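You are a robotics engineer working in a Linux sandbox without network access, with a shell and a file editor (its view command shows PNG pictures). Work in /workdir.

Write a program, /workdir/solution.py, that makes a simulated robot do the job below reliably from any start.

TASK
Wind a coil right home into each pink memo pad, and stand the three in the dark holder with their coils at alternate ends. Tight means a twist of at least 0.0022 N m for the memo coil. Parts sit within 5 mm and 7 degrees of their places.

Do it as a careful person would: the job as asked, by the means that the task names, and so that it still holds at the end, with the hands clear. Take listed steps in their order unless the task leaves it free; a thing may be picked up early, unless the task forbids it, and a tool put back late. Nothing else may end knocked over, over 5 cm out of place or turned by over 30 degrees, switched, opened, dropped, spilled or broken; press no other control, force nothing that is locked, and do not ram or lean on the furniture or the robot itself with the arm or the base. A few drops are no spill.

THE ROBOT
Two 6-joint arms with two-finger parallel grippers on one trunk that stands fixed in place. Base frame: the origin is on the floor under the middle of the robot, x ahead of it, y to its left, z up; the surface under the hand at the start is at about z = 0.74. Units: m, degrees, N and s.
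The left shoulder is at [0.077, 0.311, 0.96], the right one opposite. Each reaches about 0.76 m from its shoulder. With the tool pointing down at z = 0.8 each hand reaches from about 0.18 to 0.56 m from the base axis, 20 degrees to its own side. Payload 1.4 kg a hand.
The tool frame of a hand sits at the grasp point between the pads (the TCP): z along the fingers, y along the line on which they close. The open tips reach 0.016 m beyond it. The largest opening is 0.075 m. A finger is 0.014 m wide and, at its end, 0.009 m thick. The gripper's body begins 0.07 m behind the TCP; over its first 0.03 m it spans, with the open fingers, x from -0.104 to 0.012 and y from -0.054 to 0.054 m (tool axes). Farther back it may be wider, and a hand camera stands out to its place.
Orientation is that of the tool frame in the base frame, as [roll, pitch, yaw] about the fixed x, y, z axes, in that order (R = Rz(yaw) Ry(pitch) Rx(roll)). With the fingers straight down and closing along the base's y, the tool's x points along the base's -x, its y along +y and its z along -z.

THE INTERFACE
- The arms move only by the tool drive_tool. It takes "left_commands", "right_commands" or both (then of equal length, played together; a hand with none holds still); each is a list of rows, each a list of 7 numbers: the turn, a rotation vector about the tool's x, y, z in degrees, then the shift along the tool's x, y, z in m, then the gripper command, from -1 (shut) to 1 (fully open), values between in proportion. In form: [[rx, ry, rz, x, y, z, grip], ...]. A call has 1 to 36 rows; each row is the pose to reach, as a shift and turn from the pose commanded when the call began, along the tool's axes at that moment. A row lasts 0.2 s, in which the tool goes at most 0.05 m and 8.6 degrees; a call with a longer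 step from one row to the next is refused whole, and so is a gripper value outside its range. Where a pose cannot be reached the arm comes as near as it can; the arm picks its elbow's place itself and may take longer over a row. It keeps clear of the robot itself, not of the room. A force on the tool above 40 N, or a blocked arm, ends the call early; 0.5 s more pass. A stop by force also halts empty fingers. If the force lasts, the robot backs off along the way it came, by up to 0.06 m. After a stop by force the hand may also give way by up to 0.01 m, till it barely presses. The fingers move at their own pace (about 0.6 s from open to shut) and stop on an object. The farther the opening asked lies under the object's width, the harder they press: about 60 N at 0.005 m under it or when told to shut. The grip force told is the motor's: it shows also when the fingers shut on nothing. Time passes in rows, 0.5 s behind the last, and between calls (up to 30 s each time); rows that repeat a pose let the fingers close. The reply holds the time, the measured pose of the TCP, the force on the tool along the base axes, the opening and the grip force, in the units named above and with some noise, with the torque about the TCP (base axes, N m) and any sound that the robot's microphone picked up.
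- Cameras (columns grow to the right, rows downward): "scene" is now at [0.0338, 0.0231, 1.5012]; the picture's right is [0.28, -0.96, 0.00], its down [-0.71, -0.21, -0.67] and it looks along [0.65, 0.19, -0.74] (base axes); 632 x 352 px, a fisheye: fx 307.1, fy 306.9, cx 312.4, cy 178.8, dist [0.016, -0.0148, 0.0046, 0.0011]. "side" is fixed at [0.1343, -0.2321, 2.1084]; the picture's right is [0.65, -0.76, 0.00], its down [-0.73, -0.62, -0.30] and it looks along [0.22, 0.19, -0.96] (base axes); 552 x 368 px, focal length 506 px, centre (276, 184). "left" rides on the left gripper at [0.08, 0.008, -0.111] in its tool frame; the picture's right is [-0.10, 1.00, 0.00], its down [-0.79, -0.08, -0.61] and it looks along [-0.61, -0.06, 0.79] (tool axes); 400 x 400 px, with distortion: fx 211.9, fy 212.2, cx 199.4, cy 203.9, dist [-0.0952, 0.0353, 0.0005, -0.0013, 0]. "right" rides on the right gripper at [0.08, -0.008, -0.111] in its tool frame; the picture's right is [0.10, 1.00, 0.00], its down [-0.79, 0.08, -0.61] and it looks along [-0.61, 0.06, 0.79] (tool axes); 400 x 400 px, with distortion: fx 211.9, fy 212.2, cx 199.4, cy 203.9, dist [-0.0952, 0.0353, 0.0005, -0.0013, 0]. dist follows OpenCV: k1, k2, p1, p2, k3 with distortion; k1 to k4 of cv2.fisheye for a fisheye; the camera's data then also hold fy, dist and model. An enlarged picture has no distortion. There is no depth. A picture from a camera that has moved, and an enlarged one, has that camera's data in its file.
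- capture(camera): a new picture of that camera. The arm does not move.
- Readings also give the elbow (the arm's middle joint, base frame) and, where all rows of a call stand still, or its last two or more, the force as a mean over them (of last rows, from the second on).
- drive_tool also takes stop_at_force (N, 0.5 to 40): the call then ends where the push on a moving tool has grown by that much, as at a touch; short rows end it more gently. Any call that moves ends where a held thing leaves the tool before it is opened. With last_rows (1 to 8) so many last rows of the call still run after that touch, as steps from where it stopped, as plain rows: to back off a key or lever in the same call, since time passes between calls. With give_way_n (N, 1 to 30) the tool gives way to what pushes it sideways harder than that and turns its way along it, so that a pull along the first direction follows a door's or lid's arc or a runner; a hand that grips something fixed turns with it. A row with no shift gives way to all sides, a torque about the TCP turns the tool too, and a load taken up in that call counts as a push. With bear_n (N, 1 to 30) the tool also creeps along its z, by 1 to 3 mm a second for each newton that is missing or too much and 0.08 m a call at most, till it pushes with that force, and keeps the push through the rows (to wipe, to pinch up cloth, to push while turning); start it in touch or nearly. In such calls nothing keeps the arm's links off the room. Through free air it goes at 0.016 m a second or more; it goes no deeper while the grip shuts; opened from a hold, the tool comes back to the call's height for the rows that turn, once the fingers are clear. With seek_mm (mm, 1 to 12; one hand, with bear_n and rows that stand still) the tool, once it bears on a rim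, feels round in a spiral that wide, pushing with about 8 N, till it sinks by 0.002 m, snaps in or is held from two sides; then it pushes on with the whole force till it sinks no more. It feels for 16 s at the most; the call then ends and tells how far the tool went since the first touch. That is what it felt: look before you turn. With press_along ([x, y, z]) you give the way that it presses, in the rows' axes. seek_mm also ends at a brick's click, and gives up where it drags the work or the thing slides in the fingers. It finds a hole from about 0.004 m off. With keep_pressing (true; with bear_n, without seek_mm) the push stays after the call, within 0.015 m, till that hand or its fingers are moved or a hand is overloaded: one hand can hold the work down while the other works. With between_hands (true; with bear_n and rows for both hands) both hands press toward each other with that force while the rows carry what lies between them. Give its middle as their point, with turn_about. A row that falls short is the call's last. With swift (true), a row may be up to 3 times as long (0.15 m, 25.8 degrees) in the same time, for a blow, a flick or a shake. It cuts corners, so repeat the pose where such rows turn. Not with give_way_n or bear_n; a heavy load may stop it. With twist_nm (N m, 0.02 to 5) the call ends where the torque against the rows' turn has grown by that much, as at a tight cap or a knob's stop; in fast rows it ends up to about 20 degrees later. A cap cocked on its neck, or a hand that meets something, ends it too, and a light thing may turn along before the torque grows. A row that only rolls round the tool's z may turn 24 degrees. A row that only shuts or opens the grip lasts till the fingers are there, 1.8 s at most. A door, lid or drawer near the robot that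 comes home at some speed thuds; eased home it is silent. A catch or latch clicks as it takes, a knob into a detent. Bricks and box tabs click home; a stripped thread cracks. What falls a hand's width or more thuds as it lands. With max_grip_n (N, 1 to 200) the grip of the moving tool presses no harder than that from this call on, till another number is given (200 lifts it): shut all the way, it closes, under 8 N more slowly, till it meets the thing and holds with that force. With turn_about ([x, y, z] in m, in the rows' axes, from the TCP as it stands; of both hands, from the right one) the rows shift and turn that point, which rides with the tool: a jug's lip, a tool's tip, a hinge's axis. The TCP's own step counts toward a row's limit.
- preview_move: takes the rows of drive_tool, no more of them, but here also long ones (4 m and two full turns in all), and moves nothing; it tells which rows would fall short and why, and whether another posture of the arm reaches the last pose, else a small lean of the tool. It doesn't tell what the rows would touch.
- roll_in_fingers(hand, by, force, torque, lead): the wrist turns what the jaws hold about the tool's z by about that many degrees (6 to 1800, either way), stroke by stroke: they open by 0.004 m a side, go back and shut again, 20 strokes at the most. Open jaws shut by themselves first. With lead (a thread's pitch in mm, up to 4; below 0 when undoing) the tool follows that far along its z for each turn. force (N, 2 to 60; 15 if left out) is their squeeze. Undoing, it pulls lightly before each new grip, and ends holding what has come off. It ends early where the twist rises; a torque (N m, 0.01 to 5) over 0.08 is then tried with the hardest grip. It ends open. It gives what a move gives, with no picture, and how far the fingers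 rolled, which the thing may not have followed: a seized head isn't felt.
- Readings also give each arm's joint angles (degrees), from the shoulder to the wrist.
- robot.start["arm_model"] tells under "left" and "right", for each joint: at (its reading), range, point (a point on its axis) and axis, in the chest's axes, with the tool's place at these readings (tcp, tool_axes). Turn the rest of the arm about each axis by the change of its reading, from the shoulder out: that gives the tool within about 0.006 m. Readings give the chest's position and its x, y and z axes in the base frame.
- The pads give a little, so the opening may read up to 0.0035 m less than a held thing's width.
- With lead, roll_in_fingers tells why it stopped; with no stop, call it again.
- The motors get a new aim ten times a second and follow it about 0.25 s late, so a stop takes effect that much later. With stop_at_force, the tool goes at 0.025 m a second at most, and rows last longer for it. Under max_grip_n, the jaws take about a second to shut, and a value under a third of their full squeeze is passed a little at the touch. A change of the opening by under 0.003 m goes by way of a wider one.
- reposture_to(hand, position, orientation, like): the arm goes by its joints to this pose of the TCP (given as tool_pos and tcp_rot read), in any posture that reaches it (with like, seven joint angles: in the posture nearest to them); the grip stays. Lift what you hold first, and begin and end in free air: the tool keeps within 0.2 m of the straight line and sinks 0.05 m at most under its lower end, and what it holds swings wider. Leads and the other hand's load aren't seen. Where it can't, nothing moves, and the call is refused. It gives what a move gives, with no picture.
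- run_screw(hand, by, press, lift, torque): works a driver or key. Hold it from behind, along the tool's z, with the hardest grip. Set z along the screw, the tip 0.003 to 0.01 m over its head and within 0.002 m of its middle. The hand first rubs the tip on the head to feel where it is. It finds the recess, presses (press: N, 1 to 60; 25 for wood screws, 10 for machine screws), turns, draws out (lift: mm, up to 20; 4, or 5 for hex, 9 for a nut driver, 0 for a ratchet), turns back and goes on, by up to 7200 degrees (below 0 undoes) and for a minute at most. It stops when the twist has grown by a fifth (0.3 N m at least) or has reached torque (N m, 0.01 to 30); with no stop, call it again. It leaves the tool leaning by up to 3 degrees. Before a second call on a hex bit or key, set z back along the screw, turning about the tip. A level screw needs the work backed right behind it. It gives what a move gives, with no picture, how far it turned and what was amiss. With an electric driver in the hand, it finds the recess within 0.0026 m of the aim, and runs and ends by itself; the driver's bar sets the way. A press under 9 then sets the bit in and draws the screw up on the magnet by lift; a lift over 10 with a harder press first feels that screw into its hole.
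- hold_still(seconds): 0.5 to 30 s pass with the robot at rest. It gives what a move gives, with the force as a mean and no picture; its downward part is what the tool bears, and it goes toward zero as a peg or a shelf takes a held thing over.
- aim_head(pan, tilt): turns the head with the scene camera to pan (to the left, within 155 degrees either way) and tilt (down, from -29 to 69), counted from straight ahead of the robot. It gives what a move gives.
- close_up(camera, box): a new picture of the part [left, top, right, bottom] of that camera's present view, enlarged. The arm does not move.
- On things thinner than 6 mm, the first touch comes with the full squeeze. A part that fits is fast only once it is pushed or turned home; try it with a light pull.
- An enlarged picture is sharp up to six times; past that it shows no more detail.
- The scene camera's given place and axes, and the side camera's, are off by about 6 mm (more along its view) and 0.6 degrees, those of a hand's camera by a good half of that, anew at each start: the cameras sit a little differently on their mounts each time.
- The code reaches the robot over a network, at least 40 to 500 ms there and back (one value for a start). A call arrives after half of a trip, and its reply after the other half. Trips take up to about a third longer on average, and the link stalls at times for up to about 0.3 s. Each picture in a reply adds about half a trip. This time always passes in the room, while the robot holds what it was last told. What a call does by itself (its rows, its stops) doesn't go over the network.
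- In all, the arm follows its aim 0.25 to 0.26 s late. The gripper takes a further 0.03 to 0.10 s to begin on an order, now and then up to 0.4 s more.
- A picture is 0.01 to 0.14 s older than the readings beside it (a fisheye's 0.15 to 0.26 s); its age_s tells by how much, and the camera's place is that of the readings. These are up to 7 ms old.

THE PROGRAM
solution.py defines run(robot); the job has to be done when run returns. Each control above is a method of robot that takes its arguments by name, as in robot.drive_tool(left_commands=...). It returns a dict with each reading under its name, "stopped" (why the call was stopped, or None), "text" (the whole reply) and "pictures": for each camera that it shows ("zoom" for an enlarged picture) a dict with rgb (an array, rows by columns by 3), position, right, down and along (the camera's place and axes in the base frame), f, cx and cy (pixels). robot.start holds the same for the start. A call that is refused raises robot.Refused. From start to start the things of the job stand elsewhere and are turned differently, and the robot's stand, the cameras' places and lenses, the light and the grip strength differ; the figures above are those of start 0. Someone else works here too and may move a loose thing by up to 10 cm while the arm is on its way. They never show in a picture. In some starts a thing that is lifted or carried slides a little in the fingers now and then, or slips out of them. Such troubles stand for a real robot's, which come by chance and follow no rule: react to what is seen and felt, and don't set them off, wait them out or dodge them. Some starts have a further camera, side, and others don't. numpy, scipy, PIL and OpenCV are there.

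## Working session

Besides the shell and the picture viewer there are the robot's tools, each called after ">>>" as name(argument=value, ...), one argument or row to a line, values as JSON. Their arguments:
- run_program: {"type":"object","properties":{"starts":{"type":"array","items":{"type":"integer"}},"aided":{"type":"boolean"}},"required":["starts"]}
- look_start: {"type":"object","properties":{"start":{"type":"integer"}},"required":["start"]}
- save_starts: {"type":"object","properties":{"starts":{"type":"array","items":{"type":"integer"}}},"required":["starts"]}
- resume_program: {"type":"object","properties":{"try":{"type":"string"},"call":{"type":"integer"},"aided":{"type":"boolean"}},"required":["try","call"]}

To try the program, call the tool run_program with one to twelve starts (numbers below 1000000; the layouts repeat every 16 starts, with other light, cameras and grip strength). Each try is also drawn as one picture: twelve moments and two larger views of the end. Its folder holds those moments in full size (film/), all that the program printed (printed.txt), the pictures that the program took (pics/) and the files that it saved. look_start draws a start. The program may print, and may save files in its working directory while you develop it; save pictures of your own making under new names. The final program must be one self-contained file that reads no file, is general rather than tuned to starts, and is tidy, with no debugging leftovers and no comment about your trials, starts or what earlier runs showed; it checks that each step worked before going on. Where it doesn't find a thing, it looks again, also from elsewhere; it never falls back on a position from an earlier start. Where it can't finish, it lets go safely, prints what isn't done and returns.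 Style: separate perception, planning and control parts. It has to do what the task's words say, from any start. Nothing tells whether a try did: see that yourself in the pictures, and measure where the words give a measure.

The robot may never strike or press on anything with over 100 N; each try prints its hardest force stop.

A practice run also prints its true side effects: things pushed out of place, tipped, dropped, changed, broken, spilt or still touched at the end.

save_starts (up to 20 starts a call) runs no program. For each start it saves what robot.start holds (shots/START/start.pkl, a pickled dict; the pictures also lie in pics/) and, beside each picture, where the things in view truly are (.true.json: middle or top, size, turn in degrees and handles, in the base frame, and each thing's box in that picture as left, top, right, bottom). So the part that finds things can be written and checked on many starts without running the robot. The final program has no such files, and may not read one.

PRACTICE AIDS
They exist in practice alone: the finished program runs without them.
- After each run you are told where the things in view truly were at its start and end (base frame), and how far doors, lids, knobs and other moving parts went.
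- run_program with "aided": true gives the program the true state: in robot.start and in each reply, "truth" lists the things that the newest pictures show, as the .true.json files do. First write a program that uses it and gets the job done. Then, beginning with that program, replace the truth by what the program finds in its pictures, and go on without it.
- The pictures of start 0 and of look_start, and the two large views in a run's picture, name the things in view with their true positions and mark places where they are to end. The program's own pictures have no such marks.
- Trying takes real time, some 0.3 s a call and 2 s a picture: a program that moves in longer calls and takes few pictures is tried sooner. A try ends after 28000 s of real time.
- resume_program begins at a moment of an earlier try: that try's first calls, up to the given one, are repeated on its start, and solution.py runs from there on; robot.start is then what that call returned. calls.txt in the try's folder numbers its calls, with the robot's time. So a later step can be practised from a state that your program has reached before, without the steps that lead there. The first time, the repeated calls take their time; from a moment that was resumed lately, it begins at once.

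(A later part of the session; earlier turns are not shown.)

```bash
cd /workdir; ls; wc -l src/*; cat build.sh dv.sh; cat src/p1_geometry.py
```

```text
build.sh
cal.py
dev.py
dv.sh
e1.py
e10.py
e2.py
e3.py
e4.py
e5.py
e6.py
e7.py
e8.py
e9.py
kin.py
lib.py
meas.py
mont.py
pics
poses.pkl
prog.py
reach.py
res.py
rp.py
runs
shots
solution.py
src
start0
t1.py
t2.py
t3.py
t4.py
tc.py
tf.py
tk.py
tp.py
tr.py
ts.py
vis.py
   56 src/dev.py
    6 src/log0.py
  262 src/p1_geometry.py
  341 src/p2_perception.py
  282 src/p3_world.py
  121 src/p4_planning.py
   92 src/p5_control.py
  262 src/p6_job.py
 1422 total
#!/bin/bash
# usage: build.sh out [extra files]
cd /workdir; out=$1; shift
cat src/p[1-9]_*.py "$@" > $out
#!/bin/bash
# dv.sh [run call] : build the dev solution
cd /workdir; ./build.sh solution.py src/dev.py; cp solution.py prog.py
if [ -n "$1" ]; then echo "RESUME = ('$1', $2)" >> solution.py; fi
"""Wind a coil into each of three memo pads and stand the pads in the holder.

Parts: geometry, shapes of the things, perception, planning, control, the job.
Poses are 4 x 4 matrices. Lengths are metres; named angles are degrees.
"""
from collections import namedtuple
from itertools import product

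import cv2
import numpy as np
from scipy.ndimage import map_coordinates
from scipy.spatial.transform import Rotation

MM = 1e-3
HANDS = ("left", "right")


class Trouble(Exception):
    """A step did not work out."""


# ---------------------------------------------------------------------------
# Geometry
# ---------------------------------------------------------------------------

def frame(rotation=None, origin=(0, 0, 0)):
    pose = np.eye(4)
    pose[:3, 3] = origin
    if rotation is not None:
        pose[:3, :3] = rotation
    return pose


def shift(x=0.0, y=0.0, z=0.0):
    return frame(origin=(x, y, z))


def turn(axis, degrees):
    return frame(Rotation.from_euler(axis, degrees, degrees=True).as_matrix())


def inverse(pose):
    back = pose[:3, :3].T
    return frame(back, -back @ pose[:3, 3])


def carry(pose, points):
    return np.asarray(points, float) @ pose[:3, :3].T + pose[:3, 3]


def nudge(vector):
    """The pose of a rotation vector (radians) followed by a shift."""
    return frame(cv2.Rodrigues(np.array(vector[:3], float))[0], vector[3:6])


def difference(goal, pose):
    """Rotation vector (radians) and shift from pose to goal, in the base axes."""
    spin = Rotation.from_matrix(goal[:3, :3] @ pose[:3, :3].T).as_rotvec()
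    return np.r_[spin, goal[:3, 3] - pose[:3, 3]]


def displaced(pose, vector):
    """The pose after a turn about its own origin and a shift, in the base axes."""
    return frame(nudge(vector)[:3, :3] @ pose[:3, :3], pose[:3, 3] + vector[3:6])


def apart(a, b):
    """Distance and angle between two poses."""
    step = difference(a, b)
    return np.linalg.norm(step[3:]), np.degrees(np.linalg.norm(step[:3]))


def from_axes(axes, origin):
    u, _, v = np.linalg.svd(np.array(axes, float).T)
    return frame(u @ v, origin)


def swung(a, b):
    """The smallest turn that takes one unit vector to another."""
    axis = np.cross(a, b)
    return nudge([*axis * np.arctan2(np.linalg.norm(axis), np.dot(a, b)) / max(np.linalg.norm(axis), 1e-12), 0, 0, 0])


def upright(origin, yaw=0.0):
    return shift(*origin) @ turn("z", yaw)


def heading(pose):
    return np.degrees(np.arctan2(pose[1, 0], pose[0, 0]))


def tilt(pose):
    return np.degrees(np.arccos(np.clip(pose[2, 2], -1, 1)))


def wrap(degrees):
    return (degrees + 180.0) % 360.0 - 180.0


def spread(degrees, metres):
    """Standard deviations of a pose: three of the turn, three of the shift."""
    return np.r_[np.radians(np.broadcast_to(degrees, 3)), np.broadcast_to(metres, 3)]


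class Chain:
    """Kinematics of one arm, in radians of its six moving joints."""

    JOINTS = [0, 1, 3, 4, 5, 6]

    def __init__(self, start, hand):
        model = start["arm_model"][hand]
        chest = from_axes(start["chest axes"], start["chest position"])
        axes = np.array(model["axis"], float)[self.JOINTS] @ chest[:3, :3].T
        self.axes = axes / np.linalg.norm(axes, axis=1)[:, None]
        self.points = carry(chest, model["point"])[self.JOINTS]
        self.home = np.radians(model["at"])[self.JOINTS]
        self.limits = np.radians(model["range"])[self.JOINTS]
        self.home_tool = chest @ from_axes(model["tool_axes"], model["tcp"])

    def _links(self, joints):
        links = [np.eye(4)]
        for axis, point, angle in zip(self.axes, self.points, joints - self.home):
            rotation = cv2.Rodrigues(axis * angle)[0]
            links.append(links[-1] @ frame(rotation, point - rotation @ point))
        return np.array(links)

    def tool(self, joints):
        return self._links(joints)[-1] @ self.home_tool

    def solve(self, goal, joints):
        """The joints that put the tool at goal, or None if there are none near."""
        for _ in range(30):
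            links = self._links(joints)
            tool = links[-1] @ self.home_tool
            error = difference(goal, tool)
            if abs(error).max() < 1e-5:
                return joints
            axes = np.einsum("nij,nj->ni", links[:-1, :3, :3], self.axes)
            points = np.einsum("nij,nj->ni", links[:-1, :3, :3], self.points) + links[:-1, :3, 3]
            slope = np.c_[axes, np.cross(axes, tool[:3, 3] - points)].T
            step = np.linalg.solve(slope.T @ slope + 1e-6 * np.eye(6), slope.T @ error)
            joints = joints + step * min(1.0, 0.4 / abs(step).max())
        return None

    def margin(self, joints):
        """Degrees from the nearest joint limit."""
        return np.degrees(np.minimum(joints - self.limits[:, 0], self.limits[:, 1] - joints).min())


# ---------------------------------------------------------------------------
# Shapes of the things
# ---------------------------------------------------------------------------

CLOTH, WOOD, DARK_WOOD, PINK, PAPER, STEEL, HIDDEN = range(7)
COLOURS = np.array([[105, 135, 165], [175, 130, 85], [105, 65, 45], [205, 28, 108],
                    [215, 212, 228], [180, 180, 190], [0, 0, 0]], float)

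TABLE_HEIGHT = 0.74
PINCH = 8 * MM
PLATE = 12.2 * MM
WALL_HEIGHT = 20 * MM
SCREW_RADIUS, SCREW_HEIGHT = 3.7 * MM, 0.65 * MM
PAD_LENGTH, PAD_THICKNESS, PAD_HEIGHT = 90 * MM, 8.1 * MM, 58 * MM
COIL_RADIUS, COIL_PITCH, COIL_TURNS, WIRE = 6.47 * MM, 7.5 * MM, 10, 1.4 * MM
COIL_LENGTH = COIL_PITCH * COIL_TURNS

# Frames: a fixture's is at the middle of its plate's top, a pad's at the middle
# of its foot with the holes towards -x, a coil's at its foot with the wire's end at +y.
RACK_SLOTS = [shift(y=y * MM) for y in (-55, 0, 55)]
HOLDER_SLOTS = [shift(y=-34 * MM), turn("z", 180), shift(y=34 * MM)]
PEGS = [shift(x=x * MM, z=0.6 * MM) for x in (-50, 0, 50)]
THREAD = shift(x=-44 * MM)
COIL_SEATED, COIL_HOME = 55.8 * MM, 2.8 * MM


class Shape:
    """Boxes (low corner, high corner, materials across x, y and z) and screw heads, in mm."""

    def __init__(self, boxes, screws=()):
        corners = np.array([box[:2] for box in boxes], float) * MM
        self.low, self.high = corners.min(axis=1), corners.max(axis=1)
        self.materials = np.array([np.broadcast_to(box[2], 3) for box in boxes])
        self.screws = np.array(screws, float).reshape(-1, 2) * MM
        self.points, self.tangents = self._outline()

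    def _outline(self):
        points, tangents = [np.zeros((0, 3))], [np.zeros((0, 3))]
        for low, high, materials in zip(self.low, self.high, self.materials):
            if materials[0] == HIDDEN:
                continue
            for axis, first, second in product(range(3), (low, high), (low, high)):
                length = high[axis] - low[axis]
                count = max(4, round(length / (4 * MM)))
                end = min(2 * MM, length / 3)
                edge = np.zeros((count, 3))
                edge[:, axis] = np.linspace(low[axis] + end, high[axis] - end, count)
                edge[:, axis - 1], edge[:, axis - 2] = first[axis - 1], second[axis - 2]
                points.append(edge)
                tangents.append(np.tile(np.eye(3)[axis], (count, 1)))
        angles = np.arange(12) * np.pi / 6
        ring = np.c_[np.cos(angles), np.sin(angles), np.zeros(12)]
        for x, y in self.screws:
            points.append(SCREW_RADIUS * ring + (x, y, SCREW_HEIGHT))
            tangents.append(np.roll(ring, -3, axis=0))
        return np.vstack(points), np.vstack(tangents)

    def cast(self, origin, rays):
        """How far along each ray the shape is met (inf if not), and its material there."""
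        rays = np.where(abs(rays) < 1e-9, 1e-9, rays)
        a, b = (self.low - origin) / rays[:, None], (self.high - origin) / rays[:, None]
        near = np.minimum(a, b)
        enter = near.max(axis=2)
        enter[(enter > np.maximum(a, b).min(axis=2)) | (enter < 0)] = np.inf
        rows, box = np.arange(len(rays)), enter.argmin(axis=1)
        depth, material = enter[rows, box], self.materials[box, near[rows, box].argmax(axis=1)]
        level = (SCREW_HEIGHT - origin[2]) / rays[:, 2]
        for screw in self.screws:
            off = np.linalg.norm(origin[:2] + level[:, None] * rays[:, :2] - screw, axis=1)
            hit = (off < SCREW_RADIUS) & (level > 0) & (level < depth)
            depth[hit], material[hit] = level[hit], STEEL
        return depth, material


def slotted_plate(half_x, half_y, screw, slots, material):
    thickness, height = PLATE / MM, WALL_HEIGHT / MM
    boxes = [((-half_x, -half_y, -thickness), (half_x, half_y, 0), material),
             ((-half_x - 0.2, -36, -thickness), (-half_x, 36, 0), HIDDEN)]
    walls = [((-28.2, 4.8, 0), (49.8, 8.8, height)), ((-28.2, -4.8, 0), (49.8, -8.8, height)),
             ((45.8, -4.8, 0), (49.8, 4.8, height))]
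    for slot, wall in product(slots, walls):
        boxes.append((*carry(slot, np.array(wall) * MM) / MM, material))
    return Shape(boxes, [(a * screw[0], b * screw[1]) for a, b in product((-1, 1), repeat=2)])


def gripper_shape(gap):
    """A rough outline of the fingers and the gripper's body, in the tool frame."""
    boxes = [((-106, -62, -100), (14, 62, -62), HIDDEN)]
    inner = gap / 2 / MM
    for side, (front, back, width, thickness) in product(
            (-1, 1), ((16, 6, 12, 5), (6, -10, 28, 10), (-10, -30, 44, 18), (-30, -70, 75, 32))):
        boxes.append(((-width, side * inner, back), (7, side * (inner + thickness), front), HIDDEN))
    return Shape(boxes)


def helix(turns):
    """Points on the middle of the wire, that many turns from its lower end."""
    angle = 2 * np.pi * turns
    return np.c_[-COIL_RADIUS * np.sin(angle), COIL_RADIUS * np.cos(angle), COIL_PITCH * turns]


def screwed(degrees):
    """The motion of a coil along its own helix; clockwise from above takes it down."""
    return turn("z", degrees) @ shift(z=degrees / 360 * COIL_PITCH)


FIXTURES = {
    "rack": slotted_plate(69.5, 94.1, (61, 86.5), RACK_SLOTS, WOOD),
    "holder": slotted_plate(69.3, 62.8, (60.7, 55.2), HOLDER_SLOTS, DARK_WOOD),
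    "board": Shape([((-79.3, -24.8, -PLATE / MM), (79.3, 24.8, 0), WOOD)], [(-70.8, 0), (70.8, 0)]),
}
PAD = Shape([(np.array([-PAD_LENGTH / 2, -PAD_THICKNESS / 2, 0]) / MM,
              np.array([PAD_LENGTH / 2, PAD_THICKNESS / 2, PAD_HEIGHT]) / MM, (PAPER, PINK, PAPER))])
```

```bash
cd /workdir; cat src/p2_perception.py src/p3_world.py
```

```text
# ---------------------------------------------------------------------------
# Perception: pictures
# ---------------------------------------------------------------------------

def chroma(rgb):
    """Colour without brightness: red against blue, and purple against green."""
    share = (rgb + 6.0) / (rgb + 6.0).sum(axis=-1, keepdims=True)
    return np.stack([share[..., 0] - share[..., 2],
                     (share[..., 0] + share[..., 2]) / 2 - share[..., 1]], axis=-1)


TONES = chroma(COLOURS)


def picture_pose(picture):
    return from_axes([picture[axis] for axis in ("right", "down", "along")], picture["position"])


class View:
    """A picture and its lens. Points and rays are in the frame of the camera."""

    def __init__(self, picture, camera_pose):
        self.rgb = np.asarray(picture["rgb"], np.float32)
        self.size = np.array(self.rgb.shape[1::-1])
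        self.axes = camera_pose[:3, :3].T @ picture_pose(picture)[:3, :3]
        self.focal = np.array([picture["f"], picture.get("fy", picture["f"])])
        self.centre = np.array([picture["cx"], picture["cy"]]) - 0.5
        self.lens, self.dist = picture.get("model"), picture.get("dist")

    def _distort(self, flat):
        square = (flat ** 2).sum(axis=-1, keepdims=True)
        if self.lens == "fisheye":
            radius = np.sqrt(square) + 1e-12
            angle = np.arctan(radius)
            return flat * angle / radius * np.polyval([*self.dist[::-1], 1.0], angle ** 2)
        if self.lens is not None:
            k1, k2, p1, p2, k3 = self.dist
            skew = 2 * (flat @ [p2, p1])[..., None] * flat + square * [p2, p1]
            return flat * np.polyval([k3, k2, k1, 1.0], square) + skew
        return flat

    def pixels(self, points):
        points = points @ self.axes
        flat = np.clip(points[..., :2] / np.maximum(points[..., 2:], 1e-3), -4, 4)
        return self._distort(flat) * self.focal + self.centre

    def rays(self, pixels):
        seen = (np.asarray(pixels, float) - self.centre) / self.focal
        flat = seen.copy()
        for _ in range(25 if self.lens else 0):
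            flat = np.clip(flat + seen - self._distort(flat), -4, 4)
        return np.concatenate([flat, np.ones_like(flat[..., :1])], axis=-1) @ self.axes.T

    def shows(self, points, border=5):
        pixels = self.pixels(points)
        return (points[..., 2] > 0.03) & ((pixels > border) & (pixels < self.size - 1 - border)).all(axis=-1)

    def across(self, points, tangents):
        """Pixels of points on a curve, the curve's normals there, and its foreshortening."""
        pixels = self.pixels(points)
        along = self.pixels(points + 0.1 * MM * tangents) - pixels
        length = np.maximum(np.linalg.norm(along, axis=1), 1e-9)
        return (pixels, np.c_[-along[:, 1], along[:, 0]] / length[:, None],
                length * points[:, 2] / (0.1 * MM * self.focal[0]))


def sample(image, pixels):
    """An image's values between its pixels."""
    if image.ndim == 3:
        return np.stack([sample(image[..., k], pixels) for k in range(image.shape[2])], axis=-1)
    return map_coordinates(image, [pixels[..., 1], pixels[..., 0]], order=1, mode="nearest")


def nearest(image, pixels):
    spot = np.clip(np.rint(pixels).astype(int), 0, np.array(image.shape[1::-1]) - 1)
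    return image[spot[..., 1], spot[..., 0]]


def cast(scene, rays):
    """Depth and material along rays from the camera; scene maps names to (shape, pose)."""
    depth, material = np.full(len(rays), np.inf), np.full(len(rays), CLOTH)
    for shape, pose in scene.values():
        met, made_of = shape.cast(inverse(pose)[:3, 3], rays @ pose[:3, :3])
        material = np.where(met < depth, made_of, material)
        depth = np.minimum(met, depth)
    return depth, material


Edges = namedtuple("Edges", "points pixels normals before after")


class Marks(namedtuple("Marks", "view name points normals found sought")):
    """Points of a thing's outline, and where across the outline a picture shows them."""

    def errors(self, pose):
        """The misses, in units of what may be expected of a true mark."""
        points = carry(pose, self.points)
        noise = np.hypot(0.4, 0.15 * MM * self.view.focal[0] / np.maximum(points[:, 2], 0.05))
        return ((self.view.pixels(points) - self.found) * self.normals).sum(axis=1) / noise


def expected_edges(view, scene, name, side=2.0):
    """The parts of a thing's outline that should show between two different colours."""
    shape, pose = scene[name]
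    points = carry(pose, shape.points)
    pixels, normals, length = view.across(points, shape.tangents @ pose[:3, :3].T)
    keep = np.flatnonzero(view.shows(points) & (length > 0.2))
    keep = keep[cast(scene, points[keep])[0] > 0.995]
    far_a, a, b, far_b = (cast(scene, view.rays(pixels[keep] + step * normals[keep]))[1]
                          for step in (-side, -0.3, 0.3, side))
    clear = (far_a == a) & (far_b == b) & (a != HIDDEN) & (b != HIDDEN)
    clear &= np.linalg.norm(TONES[a] - TONES[b], axis=1) > 0.1
    keep = keep[clear]
    return Edges(shape.points[keep], pixels[keep], normals[keep], a[clear], b[clear])


def find_edges(view, scene, name, reach):
    """Look across each expected edge, up to reach pixels, for its change of colour."""
    edges = expected_edges(view, scene, name)
    steps = np.arange(-reach - 3, reach + 3.01, 0.5)
    profile = sample(view.rgb, edges.pixels[:, None] + steps[:, None] * edges.normals[:, None])
    tone, before, after = chroma(profile), TONES[edges.before, None], TONES[edges.after, None]
    level = (tone * (after - before)).sum(axis=2) / ((after - before) ** 2).sum(axis=2)
    rise, steep = level[:, 8:] - level[:, :-8], level[:, 5:-3] - level[:, 3:-5]
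    miss = np.linalg.norm(tone[:, :-8] - before, axis=2) + np.linalg.norm(tone[:, 8:] - after, axis=2)
    score = np.minimum(rise, 1) + steep - 1.5 * miss - 0.2 * (steps[4:-4] / reach) ** 2
    rows, best = np.arange(len(score)), score[:, 2:-2].argmax(axis=1) + 2
    good = (rise[rows, best] > 0.4) & (miss[rows, best] < 0.3)
    offset = steps[best + 4]
    for _ in range(2):
        middle = np.clip(np.rint((offset - steps[0]) * 2).astype(int), 4, len(steps) - 5)
        window = profile[rows[:, None], middle[:, None] + np.arange(-4, 5)]
        change = window[:, -1:] - window[:, :1]
        part = ((window - window[:, :1]) * change).sum(axis=2) / np.maximum((change ** 2).sum(axis=2), 1)
        below = (part[:, 1:-1] < 0.5).sum(axis=1)
        low, high = part[rows, below], part[rows, below + 1]
        offset = steps[middle] + (below - 4 + np.clip((0.5 - low) / np.maximum(high - low, 1e-3), 0, 1)) / 2
    good &= np.linalg.norm(change[:, 0], axis=1) > 20
    found = edges.pixels + offset[:, None] * edges.normals
    return Marks(view, name, edges.points[good], edges.normals[good], found[good], len(good))


def best_turn(view, scene, names, reach):
    """The turn of the camera, up to reach radians, that best lays the outlines on the picture."""
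    edges = Edges(*map(np.concatenate, zip(*(expected_edges(view, scene, name, 3.0) for name in names))))
    if len(edges.points) == 0:
        return np.eye(4)
    tone = chroma(cv2.GaussianBlur(view.rgb, (0, 0), 1.0))
    likeness = np.exp(-((tone[:, :, None] - TONES) ** 2).sum(axis=-1) / (2 * 0.09 ** 2))
    every = slice(None, None, max(1, len(edges.points) // 150))
    sides = [(view.rays(edges.pixels + step * edges.normals)[every], material[every])
             for step, material in ((-3, edges.before), (3, edges.after))]
    angles = np.arange(-reach, reach, 2.0 / view.focal[0])
    turns = Rotation.from_rotvec(list(product(angles, angles, (-reach / 3, 0, reach / 3)))).as_matrix()
    score = 1.0
    for rays, material in sides:
        spot = np.clip(np.rint(view.pixels(rays @ turns)).astype(int), 0, view.size - 1)
        score = score * likeness[spot[..., 1], spot[..., 0], material]
    return frame(turns[score.mean(axis=1).argmax()])


Fit = namedtuple("Fit", "values information agreeing sought")


def adjust(find, poses_of, mean, information, values, reaches):
    """Robust least squares between a prior and the marks that find() gives at ever smaller reach."""
    for reach in reaches:
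        marks = find(values, reach)

        def errors(trial):
            poses = poses_of(trial)
            return np.concatenate([group.errors(poses[group.name]) for group in marks])

        misses = errors(values)
        slope = np.stack([(errors(values + 1e-6 * unit) - misses) / 1e-6
                          for unit in np.eye(len(values))], axis=1)
        share = min(1.0, 60 / max(len(misses), 1))
        for step in range(7):
            weights = share / (1 + (misses / max(1.5, 2.5 * reach * 0.6 ** step)) ** 2) ** 2
            total = information + slope.T @ (slope * weights[:, None])
            values = values - np.linalg.solve(total, slope.T @ (weights * misses) + information @ (values - mean))
            misses = errors(values)
    return Fit(values, total, int((abs(misses) < 2.5).sum()), sum(group.sought for group in marks))


# ---------------------------------------------------------------------------
# Perception: pads and coils
# ---------------------------------------------------------------------------

def paper_lines():
    """Points and tangents along the middle of a pad's four narrow faces."""
    half, corners = PAD_LENGTH / 2, [(-1, 0), (-1, 1), (1, 1), (1, 0), (-1, 0)]
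    points, tangents = [], []
    for (x0, z0), (x1, z1) in zip(corners, corners[1:]):
        start, way = np.array([x0 * half, 0, z0 * PAD_HEIGHT]), np.array([(x1 - x0) * half, 0, (z1 - z0) * PAD_HEIGHT])
        length = np.linalg.norm(way)
        for along in np.arange(2 * MM, length - MM, 1.5 * MM):
            points.append(start + way * along / length)
            tangents.append(way / length)
    return np.array(points), np.array(tangents)


PAPER_LINES = paper_lines()


def find_paper(view, scene, name, reach):
    """Look across a pad's narrow faces, up to reach pixels, for the middle of the white band."""
    pose = scene[name][1]
    points = carry(pose, PAPER_LINES[0])
    _, normals, length = view.across(points, PAPER_LINES[1] @ pose[:3, :3].T)
    sides = [points + sign * 0.4 * PAD_THICKNESS * pose[:3, 1] for sign in (-1, 1)]
    width = abs(((view.pixels(sides[0]) - view.pixels(sides[1])) * normals).sum(axis=1)) / 0.8
    keep = np.flatnonzero(view.shows(points) & (length > 0.25) & (width > 5) & (cast(scene, points)[0] > 0.998))
    points, normals, width = points[keep], normals[keep], width[keep]
    offsets = np.linspace(-reach, reach, 4 * reach + 1) * PAD_THICKNESS / width[:, None]
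    lightness = np.log(view.rgb[..., 1] + 10)

    def level(aside):
        return sample(lightness, view.pixels(points[:, None] + (offsets + aside)[..., None] * pose[:3, 1]))

    span = PAD_THICKNESS * np.maximum(0.05, 0.9 / width)[:, None]
    falls = np.array([level(sign * (PAD_THICKNESS / 2 - span)) - level(sign * (PAD_THICKNESS / 2 + span))
                      for sign in (-1, 1)])
    score = np.sqrt(np.maximum(falls, 0).prod(axis=0))
    rows, best = np.arange(len(score)), score.argmax(axis=1)
    weights = np.maximum(score - 0.6 * score[rows, best, None], 0) * (abs(np.arange(score.shape[1]) - best[:, None]) < 6)
    good = (falls[:, rows, best].min(axis=0) > 0.15) & (best > 0) & (best < 4 * reach)
    middle = (weights * offsets).sum(axis=1) / np.maximum(weights.sum(axis=1), 1e-9)
    found = view.pixels(points + middle[:, None] * pose[:3, 1])
    return Marks(view, name, PAPER_LINES[0][keep][good], normals[good], found[good], len(good))


def fit_pad(views, scene, guess, pivot, doubt):
    """A pad's pose in the camera's frame, or None if the pictures show none near the guess.

    The doubt is that of a turn about a pivot in the pad, and of a shift, in the pad's axes.
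    """
    def poses_of(values):
        return {"pad": guess @ shift(*pivot) @ nudge(values) @ inverse(shift(*pivot))}

    def find(values, reach):
        staged = {**scene, "pad": (PAD, poses_of(values)["pad"])}
        view = views[0] if reach > 5 else views[-1]
        return [find_edges(view, staged, "pad", reach), find_paper(view, staged, "pad", reach)]

    fit = adjust(find, poses_of, np.zeros(6), np.diag(doubt ** -2), np.zeros(6), (8, 6, 5, 3, 2))
    LOG("   pad", fit.agreeing, fit.sought)
    return poses_of(fit.values)["pad"] if fit.agreeing > max(15, 0.25 * fit.sought) else None


class WireImage:
    """How much each pixel of a view looks like dark wire at a given distance."""

    STEPS = 36

    def __init__(self, view, scene, distance):
        self.view, self.scene = view, scene
        self.width = WIRE * view.focal[0] / distance
        size = 2 * int(1.5 * self.width + 0.5) + 1
        self.bright = cv2.GaussianBlur(view.rgb.max(axis=2), (0, 0), 0.6)
        self.ground = cv2.morphologyEx(self.bright, cv2.MORPH_CLOSE,
                                       cv2.getStructuringElement(cv2.MORPH_ELLIPSE, (size, size)))
        dark = np.clip((self.ground - self.bright) / (self.ground + 10) / 0.45, 0, 1)
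        self.dark = cv2.GaussianBlur(dark, (0, 0), 0.3 * self.width)

    def _unhidden(self, points):
        return self.view.shows(points) & (cast(self.scene, points)[0] > 0.995)

    def _plain(self, points):
        """Where wire would show: unhidden, and before something lighter than itself."""
        pixels, unhidden = self.view.pixels(points), self._unhidden(points)
        if not unhidden.any():
            return unhidden
        wire = np.percentile(nearest(self.bright, pixels[unhidden]), 35)
        return unhidden & (nearest(self.ground, pixels) > 1.5 * wire + 15)

    def _crossings(self, pixels, turns):
        close = np.linalg.norm(pixels[:, None] - pixels, axis=2) < 1.1 * self.width
        return close & (abs(turns[:, None] - turns) > 0.25)

    def best_shift(self, pose, reach):
        """The pose within reach of the given one whose helix covers the most wire, and its score."""
        points = carry(pose, helix(np.arange(0, COIL_TURNS, 1 / 17)))
        points = points[self._unhidden(points)]
        if len(points) < 20:
            return 0.0, pose
        sideways = np.arange(-reach, reach + 1e-6, 0.75 * MM)
        shifts = np.array(list(product(sideways, sideways, np.arange(-5, 5) * COIL_PITCH / 10))) @ pose[:3, :3].T
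        score = nearest(self.dark, self.view.pixels(points + shifts[:, None])).mean(axis=1)
        return score.max(), shift(*shifts[score.argmax()]) @ pose

    def find_wire(self, pose, reach):
        """Look across the helix, where it does not cross itself, for the middle of the wire."""
        turns = np.arange(0.1, COIL_TURNS - 0.1, 1 / self.STEPS)
        points = carry(pose, helix(turns))
        tangents = carry(pose, helix(turns + 1e-3)) - points
        pixels, normals, _ = self.view.across(points, tangents / np.linalg.norm(tangents, axis=1)[:, None])
        keep = self._plain(points) & ~self._crossings(pixels, turns).any(axis=1)
< truncated lines 301-329 >
...s frame, or None if the picture shows none near a guess."""
    middle = shift(z=COIL_LENGTH / 2)
    image = WireImage(view, scene, (guesses[0] @ middle)[2, 3])
    pose = max((image.best_shift(guess, reach) for guess in guesses), key=lambda pair: pair[0])[1]
    for reaches in ((4, 4, 3), (3, 2)):
        def poses_of(values, pivot=pose @ middle):
            return {"coil": pivot @ nudge(values) @ inverse(middle)}

        fit = adjust(lambda values, span: [image.find_wire(poses_of(values)["coil"], span)], poses_of,
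                     np.zeros(6), np.diag(spread((4, 4, 0.5), 3 * MM) ** -2), np.zeros(6), reaches)
        pose, plainness = image.best_ends(poses_of(fit.values)["coil"])
    LOG("   coil", fit.agreeing, fit.sought, round(plainness, 1))
    return Coil(pose, fit.agreeing, plainness > 1.0) if fit.agreeing > max(25, 0.6 * fit.sought) else None


# ---------------------------------------------------------------------------
# Perception: the bench
# ---------------------------------------------------------------------------

CELL = 4 * MM
PLAN_X, PLAN_Y = np.arange(0.1, 0.9, CELL), np.arange(-0.7, 0.7, CELL)


def plan_view(view, camera, height):
    """The picture as seen from above on a level plane, and the cells that it covers."""
    grid = np.stack(np.broadcast_arrays(PLAN_X[:, None], PLAN_Y, height), axis=-1)
    points = carry(inverse(camera), grid)
    return sample(view.rgb, view.pixels(points)), view.shows(points, 1)


def find_plates(view, camera):
    """Rough places of the three wooden plates on the cloth, by name; those not seen are left out."""
    rgb, covered = plan_view(view, camera, TABLE_HEIGHT + PLATE)
    tone = chroma(rgb)
    warm = (covered & (tone[..., 0] > 0.06)).astype(np.float32)
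    not_cloth = (~covered | (tone[..., 0] > 0.03)).astype(np.float32)
    pink = (covered & (tone[..., 1] > 0.1)).astype(np.float32)
    offsets = np.stack(np.meshgrid(*[np.arange(-40, 41) * CELL] * 2, [0.0], indexing="ij"), axis=-1)[:, :, 0]
    found = {}
    for name, shape in FIXTURES.items():
        best = 0.45
        for yaw in range(-44, 45, 4):
            outside = (abs(carry(turn("z", -yaw), offsets)) - shape.high[0])[..., :2].max(axis=-1)
            plate, ring = outside < 0, (outside > 10 * MM) & (outside < 30 * MM)
            pads = np.minimum(cv2.filter2D(pink, -1, plate / plate.sum()) / 0.01, 1)
            score = (cv2.filter2D(warm, -1, plate / plate.sum()) - 1.5 * cv2.filter2D(not_cloth, -1, ring / ring.sum())
                     - 0.3 * (1 - pads if name == "rack" else pads))
            row, column = np.unravel_index(score.argmax(), score.shape)
            if score[row, column] > best:
                best, found[name] = score[row, column], (PLAN_X[row], PLAN_Y[column], np.radians(yaw))
        LOG("   plate", name, best, np.array(found.get(name, ())))
    return found


ArmState = namedtuple("ArmState", "tool joints gap")
Sight = namedtuple("Sight", "camera pose views")


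def read_arm(reply, hand):
    rotation = Rotation.from_euler("xyz", reply[f"{hand}_tcp_rot"], degrees=True).as_matrix()
    return ArmState(frame(rotation, reply[f"{hand}_tool_pos"]),
                    np.radians(reply[f"{hand}_joint angles"])[Chain.JOINTS], reply[f"{hand}_finger_gap"])


class World:
    """Where everything is.

    One Kalman filter holds the places of the fixtures together with how far the joints and
    cameras are off their readings. Each loose thing is held relative to what bears it.
    """

    DOUBTS = {
        "left joints": spread(2.0, np.radians(2.0)), "right joints": spread(2.0, np.radians(2.0)),
        "left": spread(0.3, 2.5 * MM), "right": spread(0.3, 2.5 * MM), "scene": spread(0.5, 4 * MM),
        "play": np.radians([0.15, 0.1, 0.1, 0.1, 0.15, 0.2]), "table": np.array([4 * MM]),
        **{name: np.array([12 * MM, 12 * MM, np.radians(3)]) for name in FIXTURES},
    }

    def __init__(self, start):
        self.chains = {hand: Chain(start, hand) for hand in HANDS}
        self.note(start)
        self.mounts = {hand: inverse(self.arms[hand].tool) @ picture_pose(start["pictures"][hand])
                       for hand in HANDS}
        ends = np.cumsum([len(doubt) for doubt in self.DOUBTS.values()])
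        self.part = {name: slice(end - len(doubt), end) for (name, doubt), end in zip(self.DOUBTS.items(), ends)}
        self.values = np.zeros(ends[-1])
        self.covariance = np.diag(np.concatenate(list(self.DOUBTS.values())) ** 2)
        self.things = {}
        self.playing = None

    def note(self, reply):
        self.arms = {hand: read_arm(reply, hand) for hand in HANDS}

    def _reset(self, name, values=0.0):
        part = self.part[name]
        self.values[part] = values
        self.covariance[part, :] = self.covariance[:, part] = 0.0
        self.covariance[part, part] = np.diag(self.DOUBTS[name] ** 2)

    def set_out(self, plates):
        """Begin with the plates as roughly found, the pads in the rack and the coils on their pegs."""
        for name, place in plates.items():
            self._reset(name, place)
        for number, (slot, peg) in enumerate(zip(RACK_SLOTS, PEGS), 1):
            self.things[f"pad {number}"] = ("rack", slot)
            self.things[f"coil {number}"] = ("board", peg)

    def joint_errors(self, hand, values=None):
        values = self.values if values is None else values
        return values[self.part[f"{hand} joints"]] + values[self.part["play"]] * (hand == self.playing)

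    def pose(self, name, values=None):
        values = self.values if values is None else values
        if name in self.things:
            bearer, relative = self.things[name]
            return self.pose(bearer, values) @ relative
        if name in HANDS:
            chain, arm = self.chains[name], self.arms[name]
            return (chain.tool(arm.joints + self.joint_errors(name, values))
                    @ inverse(chain.tool(arm.joints)) @ arm.tool)
        table = shift(z=TABLE_HEIGHT + values[self.part["table"]][0])
        if name == "table":
            return table
        x, y, yaw = values[self.part[name]]
        return table @ nudge((0, 0, yaw, x, y, PLATE))

    def bearer(self, name):
        return self.things[name][0]

    def put(self, name, bearer, pose=None):
        pose = self.pose(name) if pose is None else pose
        self.things[name] = (bearer, inverse(self.pose(bearer)) @ pose)

    def camera(self, sight, values=None):
        values = self.values if values is None else values
        seat = self.pose(sight.camera, values) @ self.mounts[sight.camera] if sight.camera in HANDS else sight.pose
        return seat @ nudge(values[self.part[sight.camera]])

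    def scene(self, sight, values=None, without=None):
        """The solid things, posed in the frame of the sight's camera."""
        shapes = {**FIXTURES, **{hand: gripper_shape(self.arms[hand].gap) for hand in HANDS},
                  **{name: PAD for name in self.things if name.startswith("pad")}}
        back = inverse(self.camera(sight, values))
        return {name: (shape, back @ self.pose(name, values)) for name, shape in shapes.items() if name != without}

    def _gain(self, measure, noise):
        """Kalman gain and slope for a small vector that depends on the state."""
        now = measure(self.values)
        slope = np.stack([(measure(self.values + 1e-6 * unit) - now) / 1e-6
                          for unit in np.eye(len(self.values))], axis=1)
        expected = slope @ self.covariance @ slope.T + noise ** 2 * np.eye(len(now))
        return self.covariance @ slope.T @ np.linalg.inv(expected), slope

    def begin_sight(self, camera, pose):
        """A new picture: the joints' play is unknown again, and their sag may have changed."""
        self._reset("play")
        self.playing = camera
        if camera in HANDS:
            self.arms[camera] = self.arms[camera]._replace(tool=pose @ inverse(self.mounts[camera]))
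            part = self.part[f"{camera} joints"]
            self.covariance[part, part] += np.eye(6) * np.radians(0.03) ** 2

    def observe(self, sight, search=0.0):
        """Learn from the outlines of the fixtures. With search, the camera may be so many radians off."""
        values = self.values
        if search:
            goal = self.camera(sight) @ best_turn(sight.views[0], self.scene(sight), FIXTURES, search)
            gain, _ = self._gain(lambda trial: difference(self.camera(sight, trial), goal), 1e-4)
            values = values - gain @ difference(self.camera(sight), goal)

        def find(trial, reach):
            scene = self.scene(sight, trial)
            return [find_edges(view, scene, name, reach)
                    for view in (sight.views[:1] if reach > 3 else sight.views) for name in FIXTURES]

        def poses_of(trial):
            back = inverse(self.camera(sight, trial))
            return {name: back @ self.pose(name, trial) for name in FIXTURES}

        fit = adjust(find, poses_of, self.values, np.linalg.inv(self.covariance), values,
                     (10, 7, 5, 3, 2) if search else (5, 3, 2))
        LOG("   observe", sight.camera, fit.agreeing, fit.sought, STEP(self.camera(sight, fit.values), self.camera(sight)))
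        if fit.agreeing < max(25, 0.45 * fit.sought):
            return False
        self.values, self.covariance = fit.values, np.linalg.inv(fit.information)
        return True

    def centre_on(self, hand, point):
        """Learn from a point that is known to lie midway between the shut fingers."""
        part = self.part[hand]
        seen = inverse(self.pose(hand) @ self.mounts[hand] @ nudge(self.values[part]))
        held = {name: seen @ self.pose(name) for name in self.things if self.bearer(name) == hand}

        def aside(values):
            return carry(self.mounts[hand] @ nudge(values[part]) @ seen, point)[1:2]

        LOG("   centre_on", hand, aside(self.values) * 1e3)
        gain, slope = self._gain(aside, 0.3 * MM)
        self.values = self.values - gain @ aside(self.values)
        self.covariance = self.covariance - gain @ slope @ self.covariance
        for name, pose in held.items():
            self.things[name] = (hand, self.mounts[hand] @ nudge(self.values[part]) @ pose)


class Eyes:
    """Takes pictures and brings the world up to date with them."""

    def __init__(self, robot, world):
        self.robot, self.world = robot, world

    def capture(self, camera, points=None):
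        """A whole picture and, given points, an enlarged one around them."""
        picture = self.robot.capture(camera=camera)["pictures"][camera]
        pose = picture_pose(picture)
        self.world.begin_sight(camera, pose)
        sight = Sight(camera, pose, [View(picture, pose)])
        if points is not None:
            self.enlarge(sight, points)
        return sight

    def enlarge(self, sight, points):
        whole = sight.views[0]
        pixels = whole.pixels(carry(inverse(self.world.camera(sight)), points))
        half = np.clip(np.ptp(pixels, axis=0).max() / 2 + 3, 20, whole.size.min() / 2 - 1)
        middle = np.clip((pixels.min(axis=0) + pixels.max(axis=0)) / 2, half, whole.size - half)
        box = [int(value) for value in np.r_[middle - half, middle + half]]
        sight.views.append(View(self.robot.close_up(camera=sight.camera, box=box)["pictures"]["zoom"], sight.pose))

    def look(self, camera, points=None):
        sight = self.capture(camera, points)
        self.world.observe(sight)
        return sight

    def survey(self):
        """Find the three fixtures with the head's camera."""
        sight = self.capture("scene")
        plates = find_plates(sight.views[0], sight.pose)
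        if len(plates) < len(FIXTURES):
            return False
        self.world.set_out(plates)
        for name in FIXTURES:
            self.enlarge(sight, self.around(name, 15 * MM))
        return self.world.observe(sight, search=0.02)

    def around(self, name, margin=5 * MM):
        """The corners of a box round a thing."""
        if name.startswith("coil"):
            low, high = np.array([-COIL_RADIUS, -COIL_RADIUS, 0]), np.array([COIL_RADIUS, COIL_RADIUS, COIL_LENGTH])
        else:
            shape = FIXTURES.get(name, PAD)
            low, high = shape.low[0], shape.high[0]
        return carry(self.world.pose(name), list(product(*zip(low - margin, high + margin))))

    def _expect_pad(self, name):
        """Where a pad should be on what bears it: the pose, the pivot of its freedom, and the doubt."""
        bearer, relative = self.world.things[name]
        base = self.world.pose(bearer)
        if bearer in HANDS:
            pinch = carry(inverse(relative), (0, 0, PINCH)) * (1, 0, 1)
            square = shift(z=PINCH) @ swung(relative[:3, 1], (0, np.sign(relative[1, 1]), 0)) @ frame(relative[:3, :3])
            return base @ square @ shift(*-pinch), pinch, spread((1, 4, 1), (3 * MM, 1.5 * MM, 3 * MM))
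        level = base @ upright((*relative[:2, 3], 0), heading(relative))
        if bearer == "table":
            return level, np.zeros(3), spread((0.7, 0.5, 5), (6 * MM, 6 * MM, 1.5 * MM))
        return level, np.zeros(3), spread((1.5, 0.3, 1), (3 * MM, 1.5 * MM, 0.2 * MM))

    def see_pad(self, sight, name, coil=None):
        """Measure a pad near where it is thought to be, by way of its coil if one is named and shows."""
        guess, pivot, doubt = self._expect_pad(name)
        back, scene = inverse(self.world.camera(sight)), self.world.scene(sight, without=name)
        guess = back @ guess
        if coil is not None:
            bound = self.world.things[coil][1]
            seen = fit_coil(sight.views[-1], {**scene, name: (PAD, guess)}, [guess @ bound])
            if seen is not None and seen.marks > 50:
                pivot = carry(bound, (0, 0, COIL_LENGTH / 2))
                middle = seen.pose @ shift(z=COIL_LENGTH / 2)
                guess = (frame(origin=middle[:3, 3]) @ swung(guess[:3, 2], middle[:3, 2])
                         @ frame(guess[:3, :3]) @ shift(*-pivot))
                doubt = spread((0.4, 0.6, np.degrees(doubt[2])), (0.5 * MM, 0.2 * MM, 1 * MM))
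        pose = fit_pad(sight.views, scene, guess, pivot, doubt)
        if pose is not None:
            LOG("   see", name, STEP(inverse(back) @ pose, self.world.pose(name)))
            self.world.put(name, self.world.bearer(name), inverse(back) @ pose)
        return pose is not None

    def see_coil(self, sight, name, guesses=None):
        """Measure a coil near where it is thought to be."""
        camera = self.world.camera(sight)
        guesses = [inverse(camera) @ pose for pose in guesses or [self.world.pose(name)]]
        coil = fit_coil(sight.views[-1], self.world.scene(sight), guesses)
        if coil is not None:
            LOG("   see", name, STEP(camera @ coil.pose, self.world.pose(name)))
            self.world.put(name, self.world.bearer(name), camera @ coil.pose)
        return coil
```

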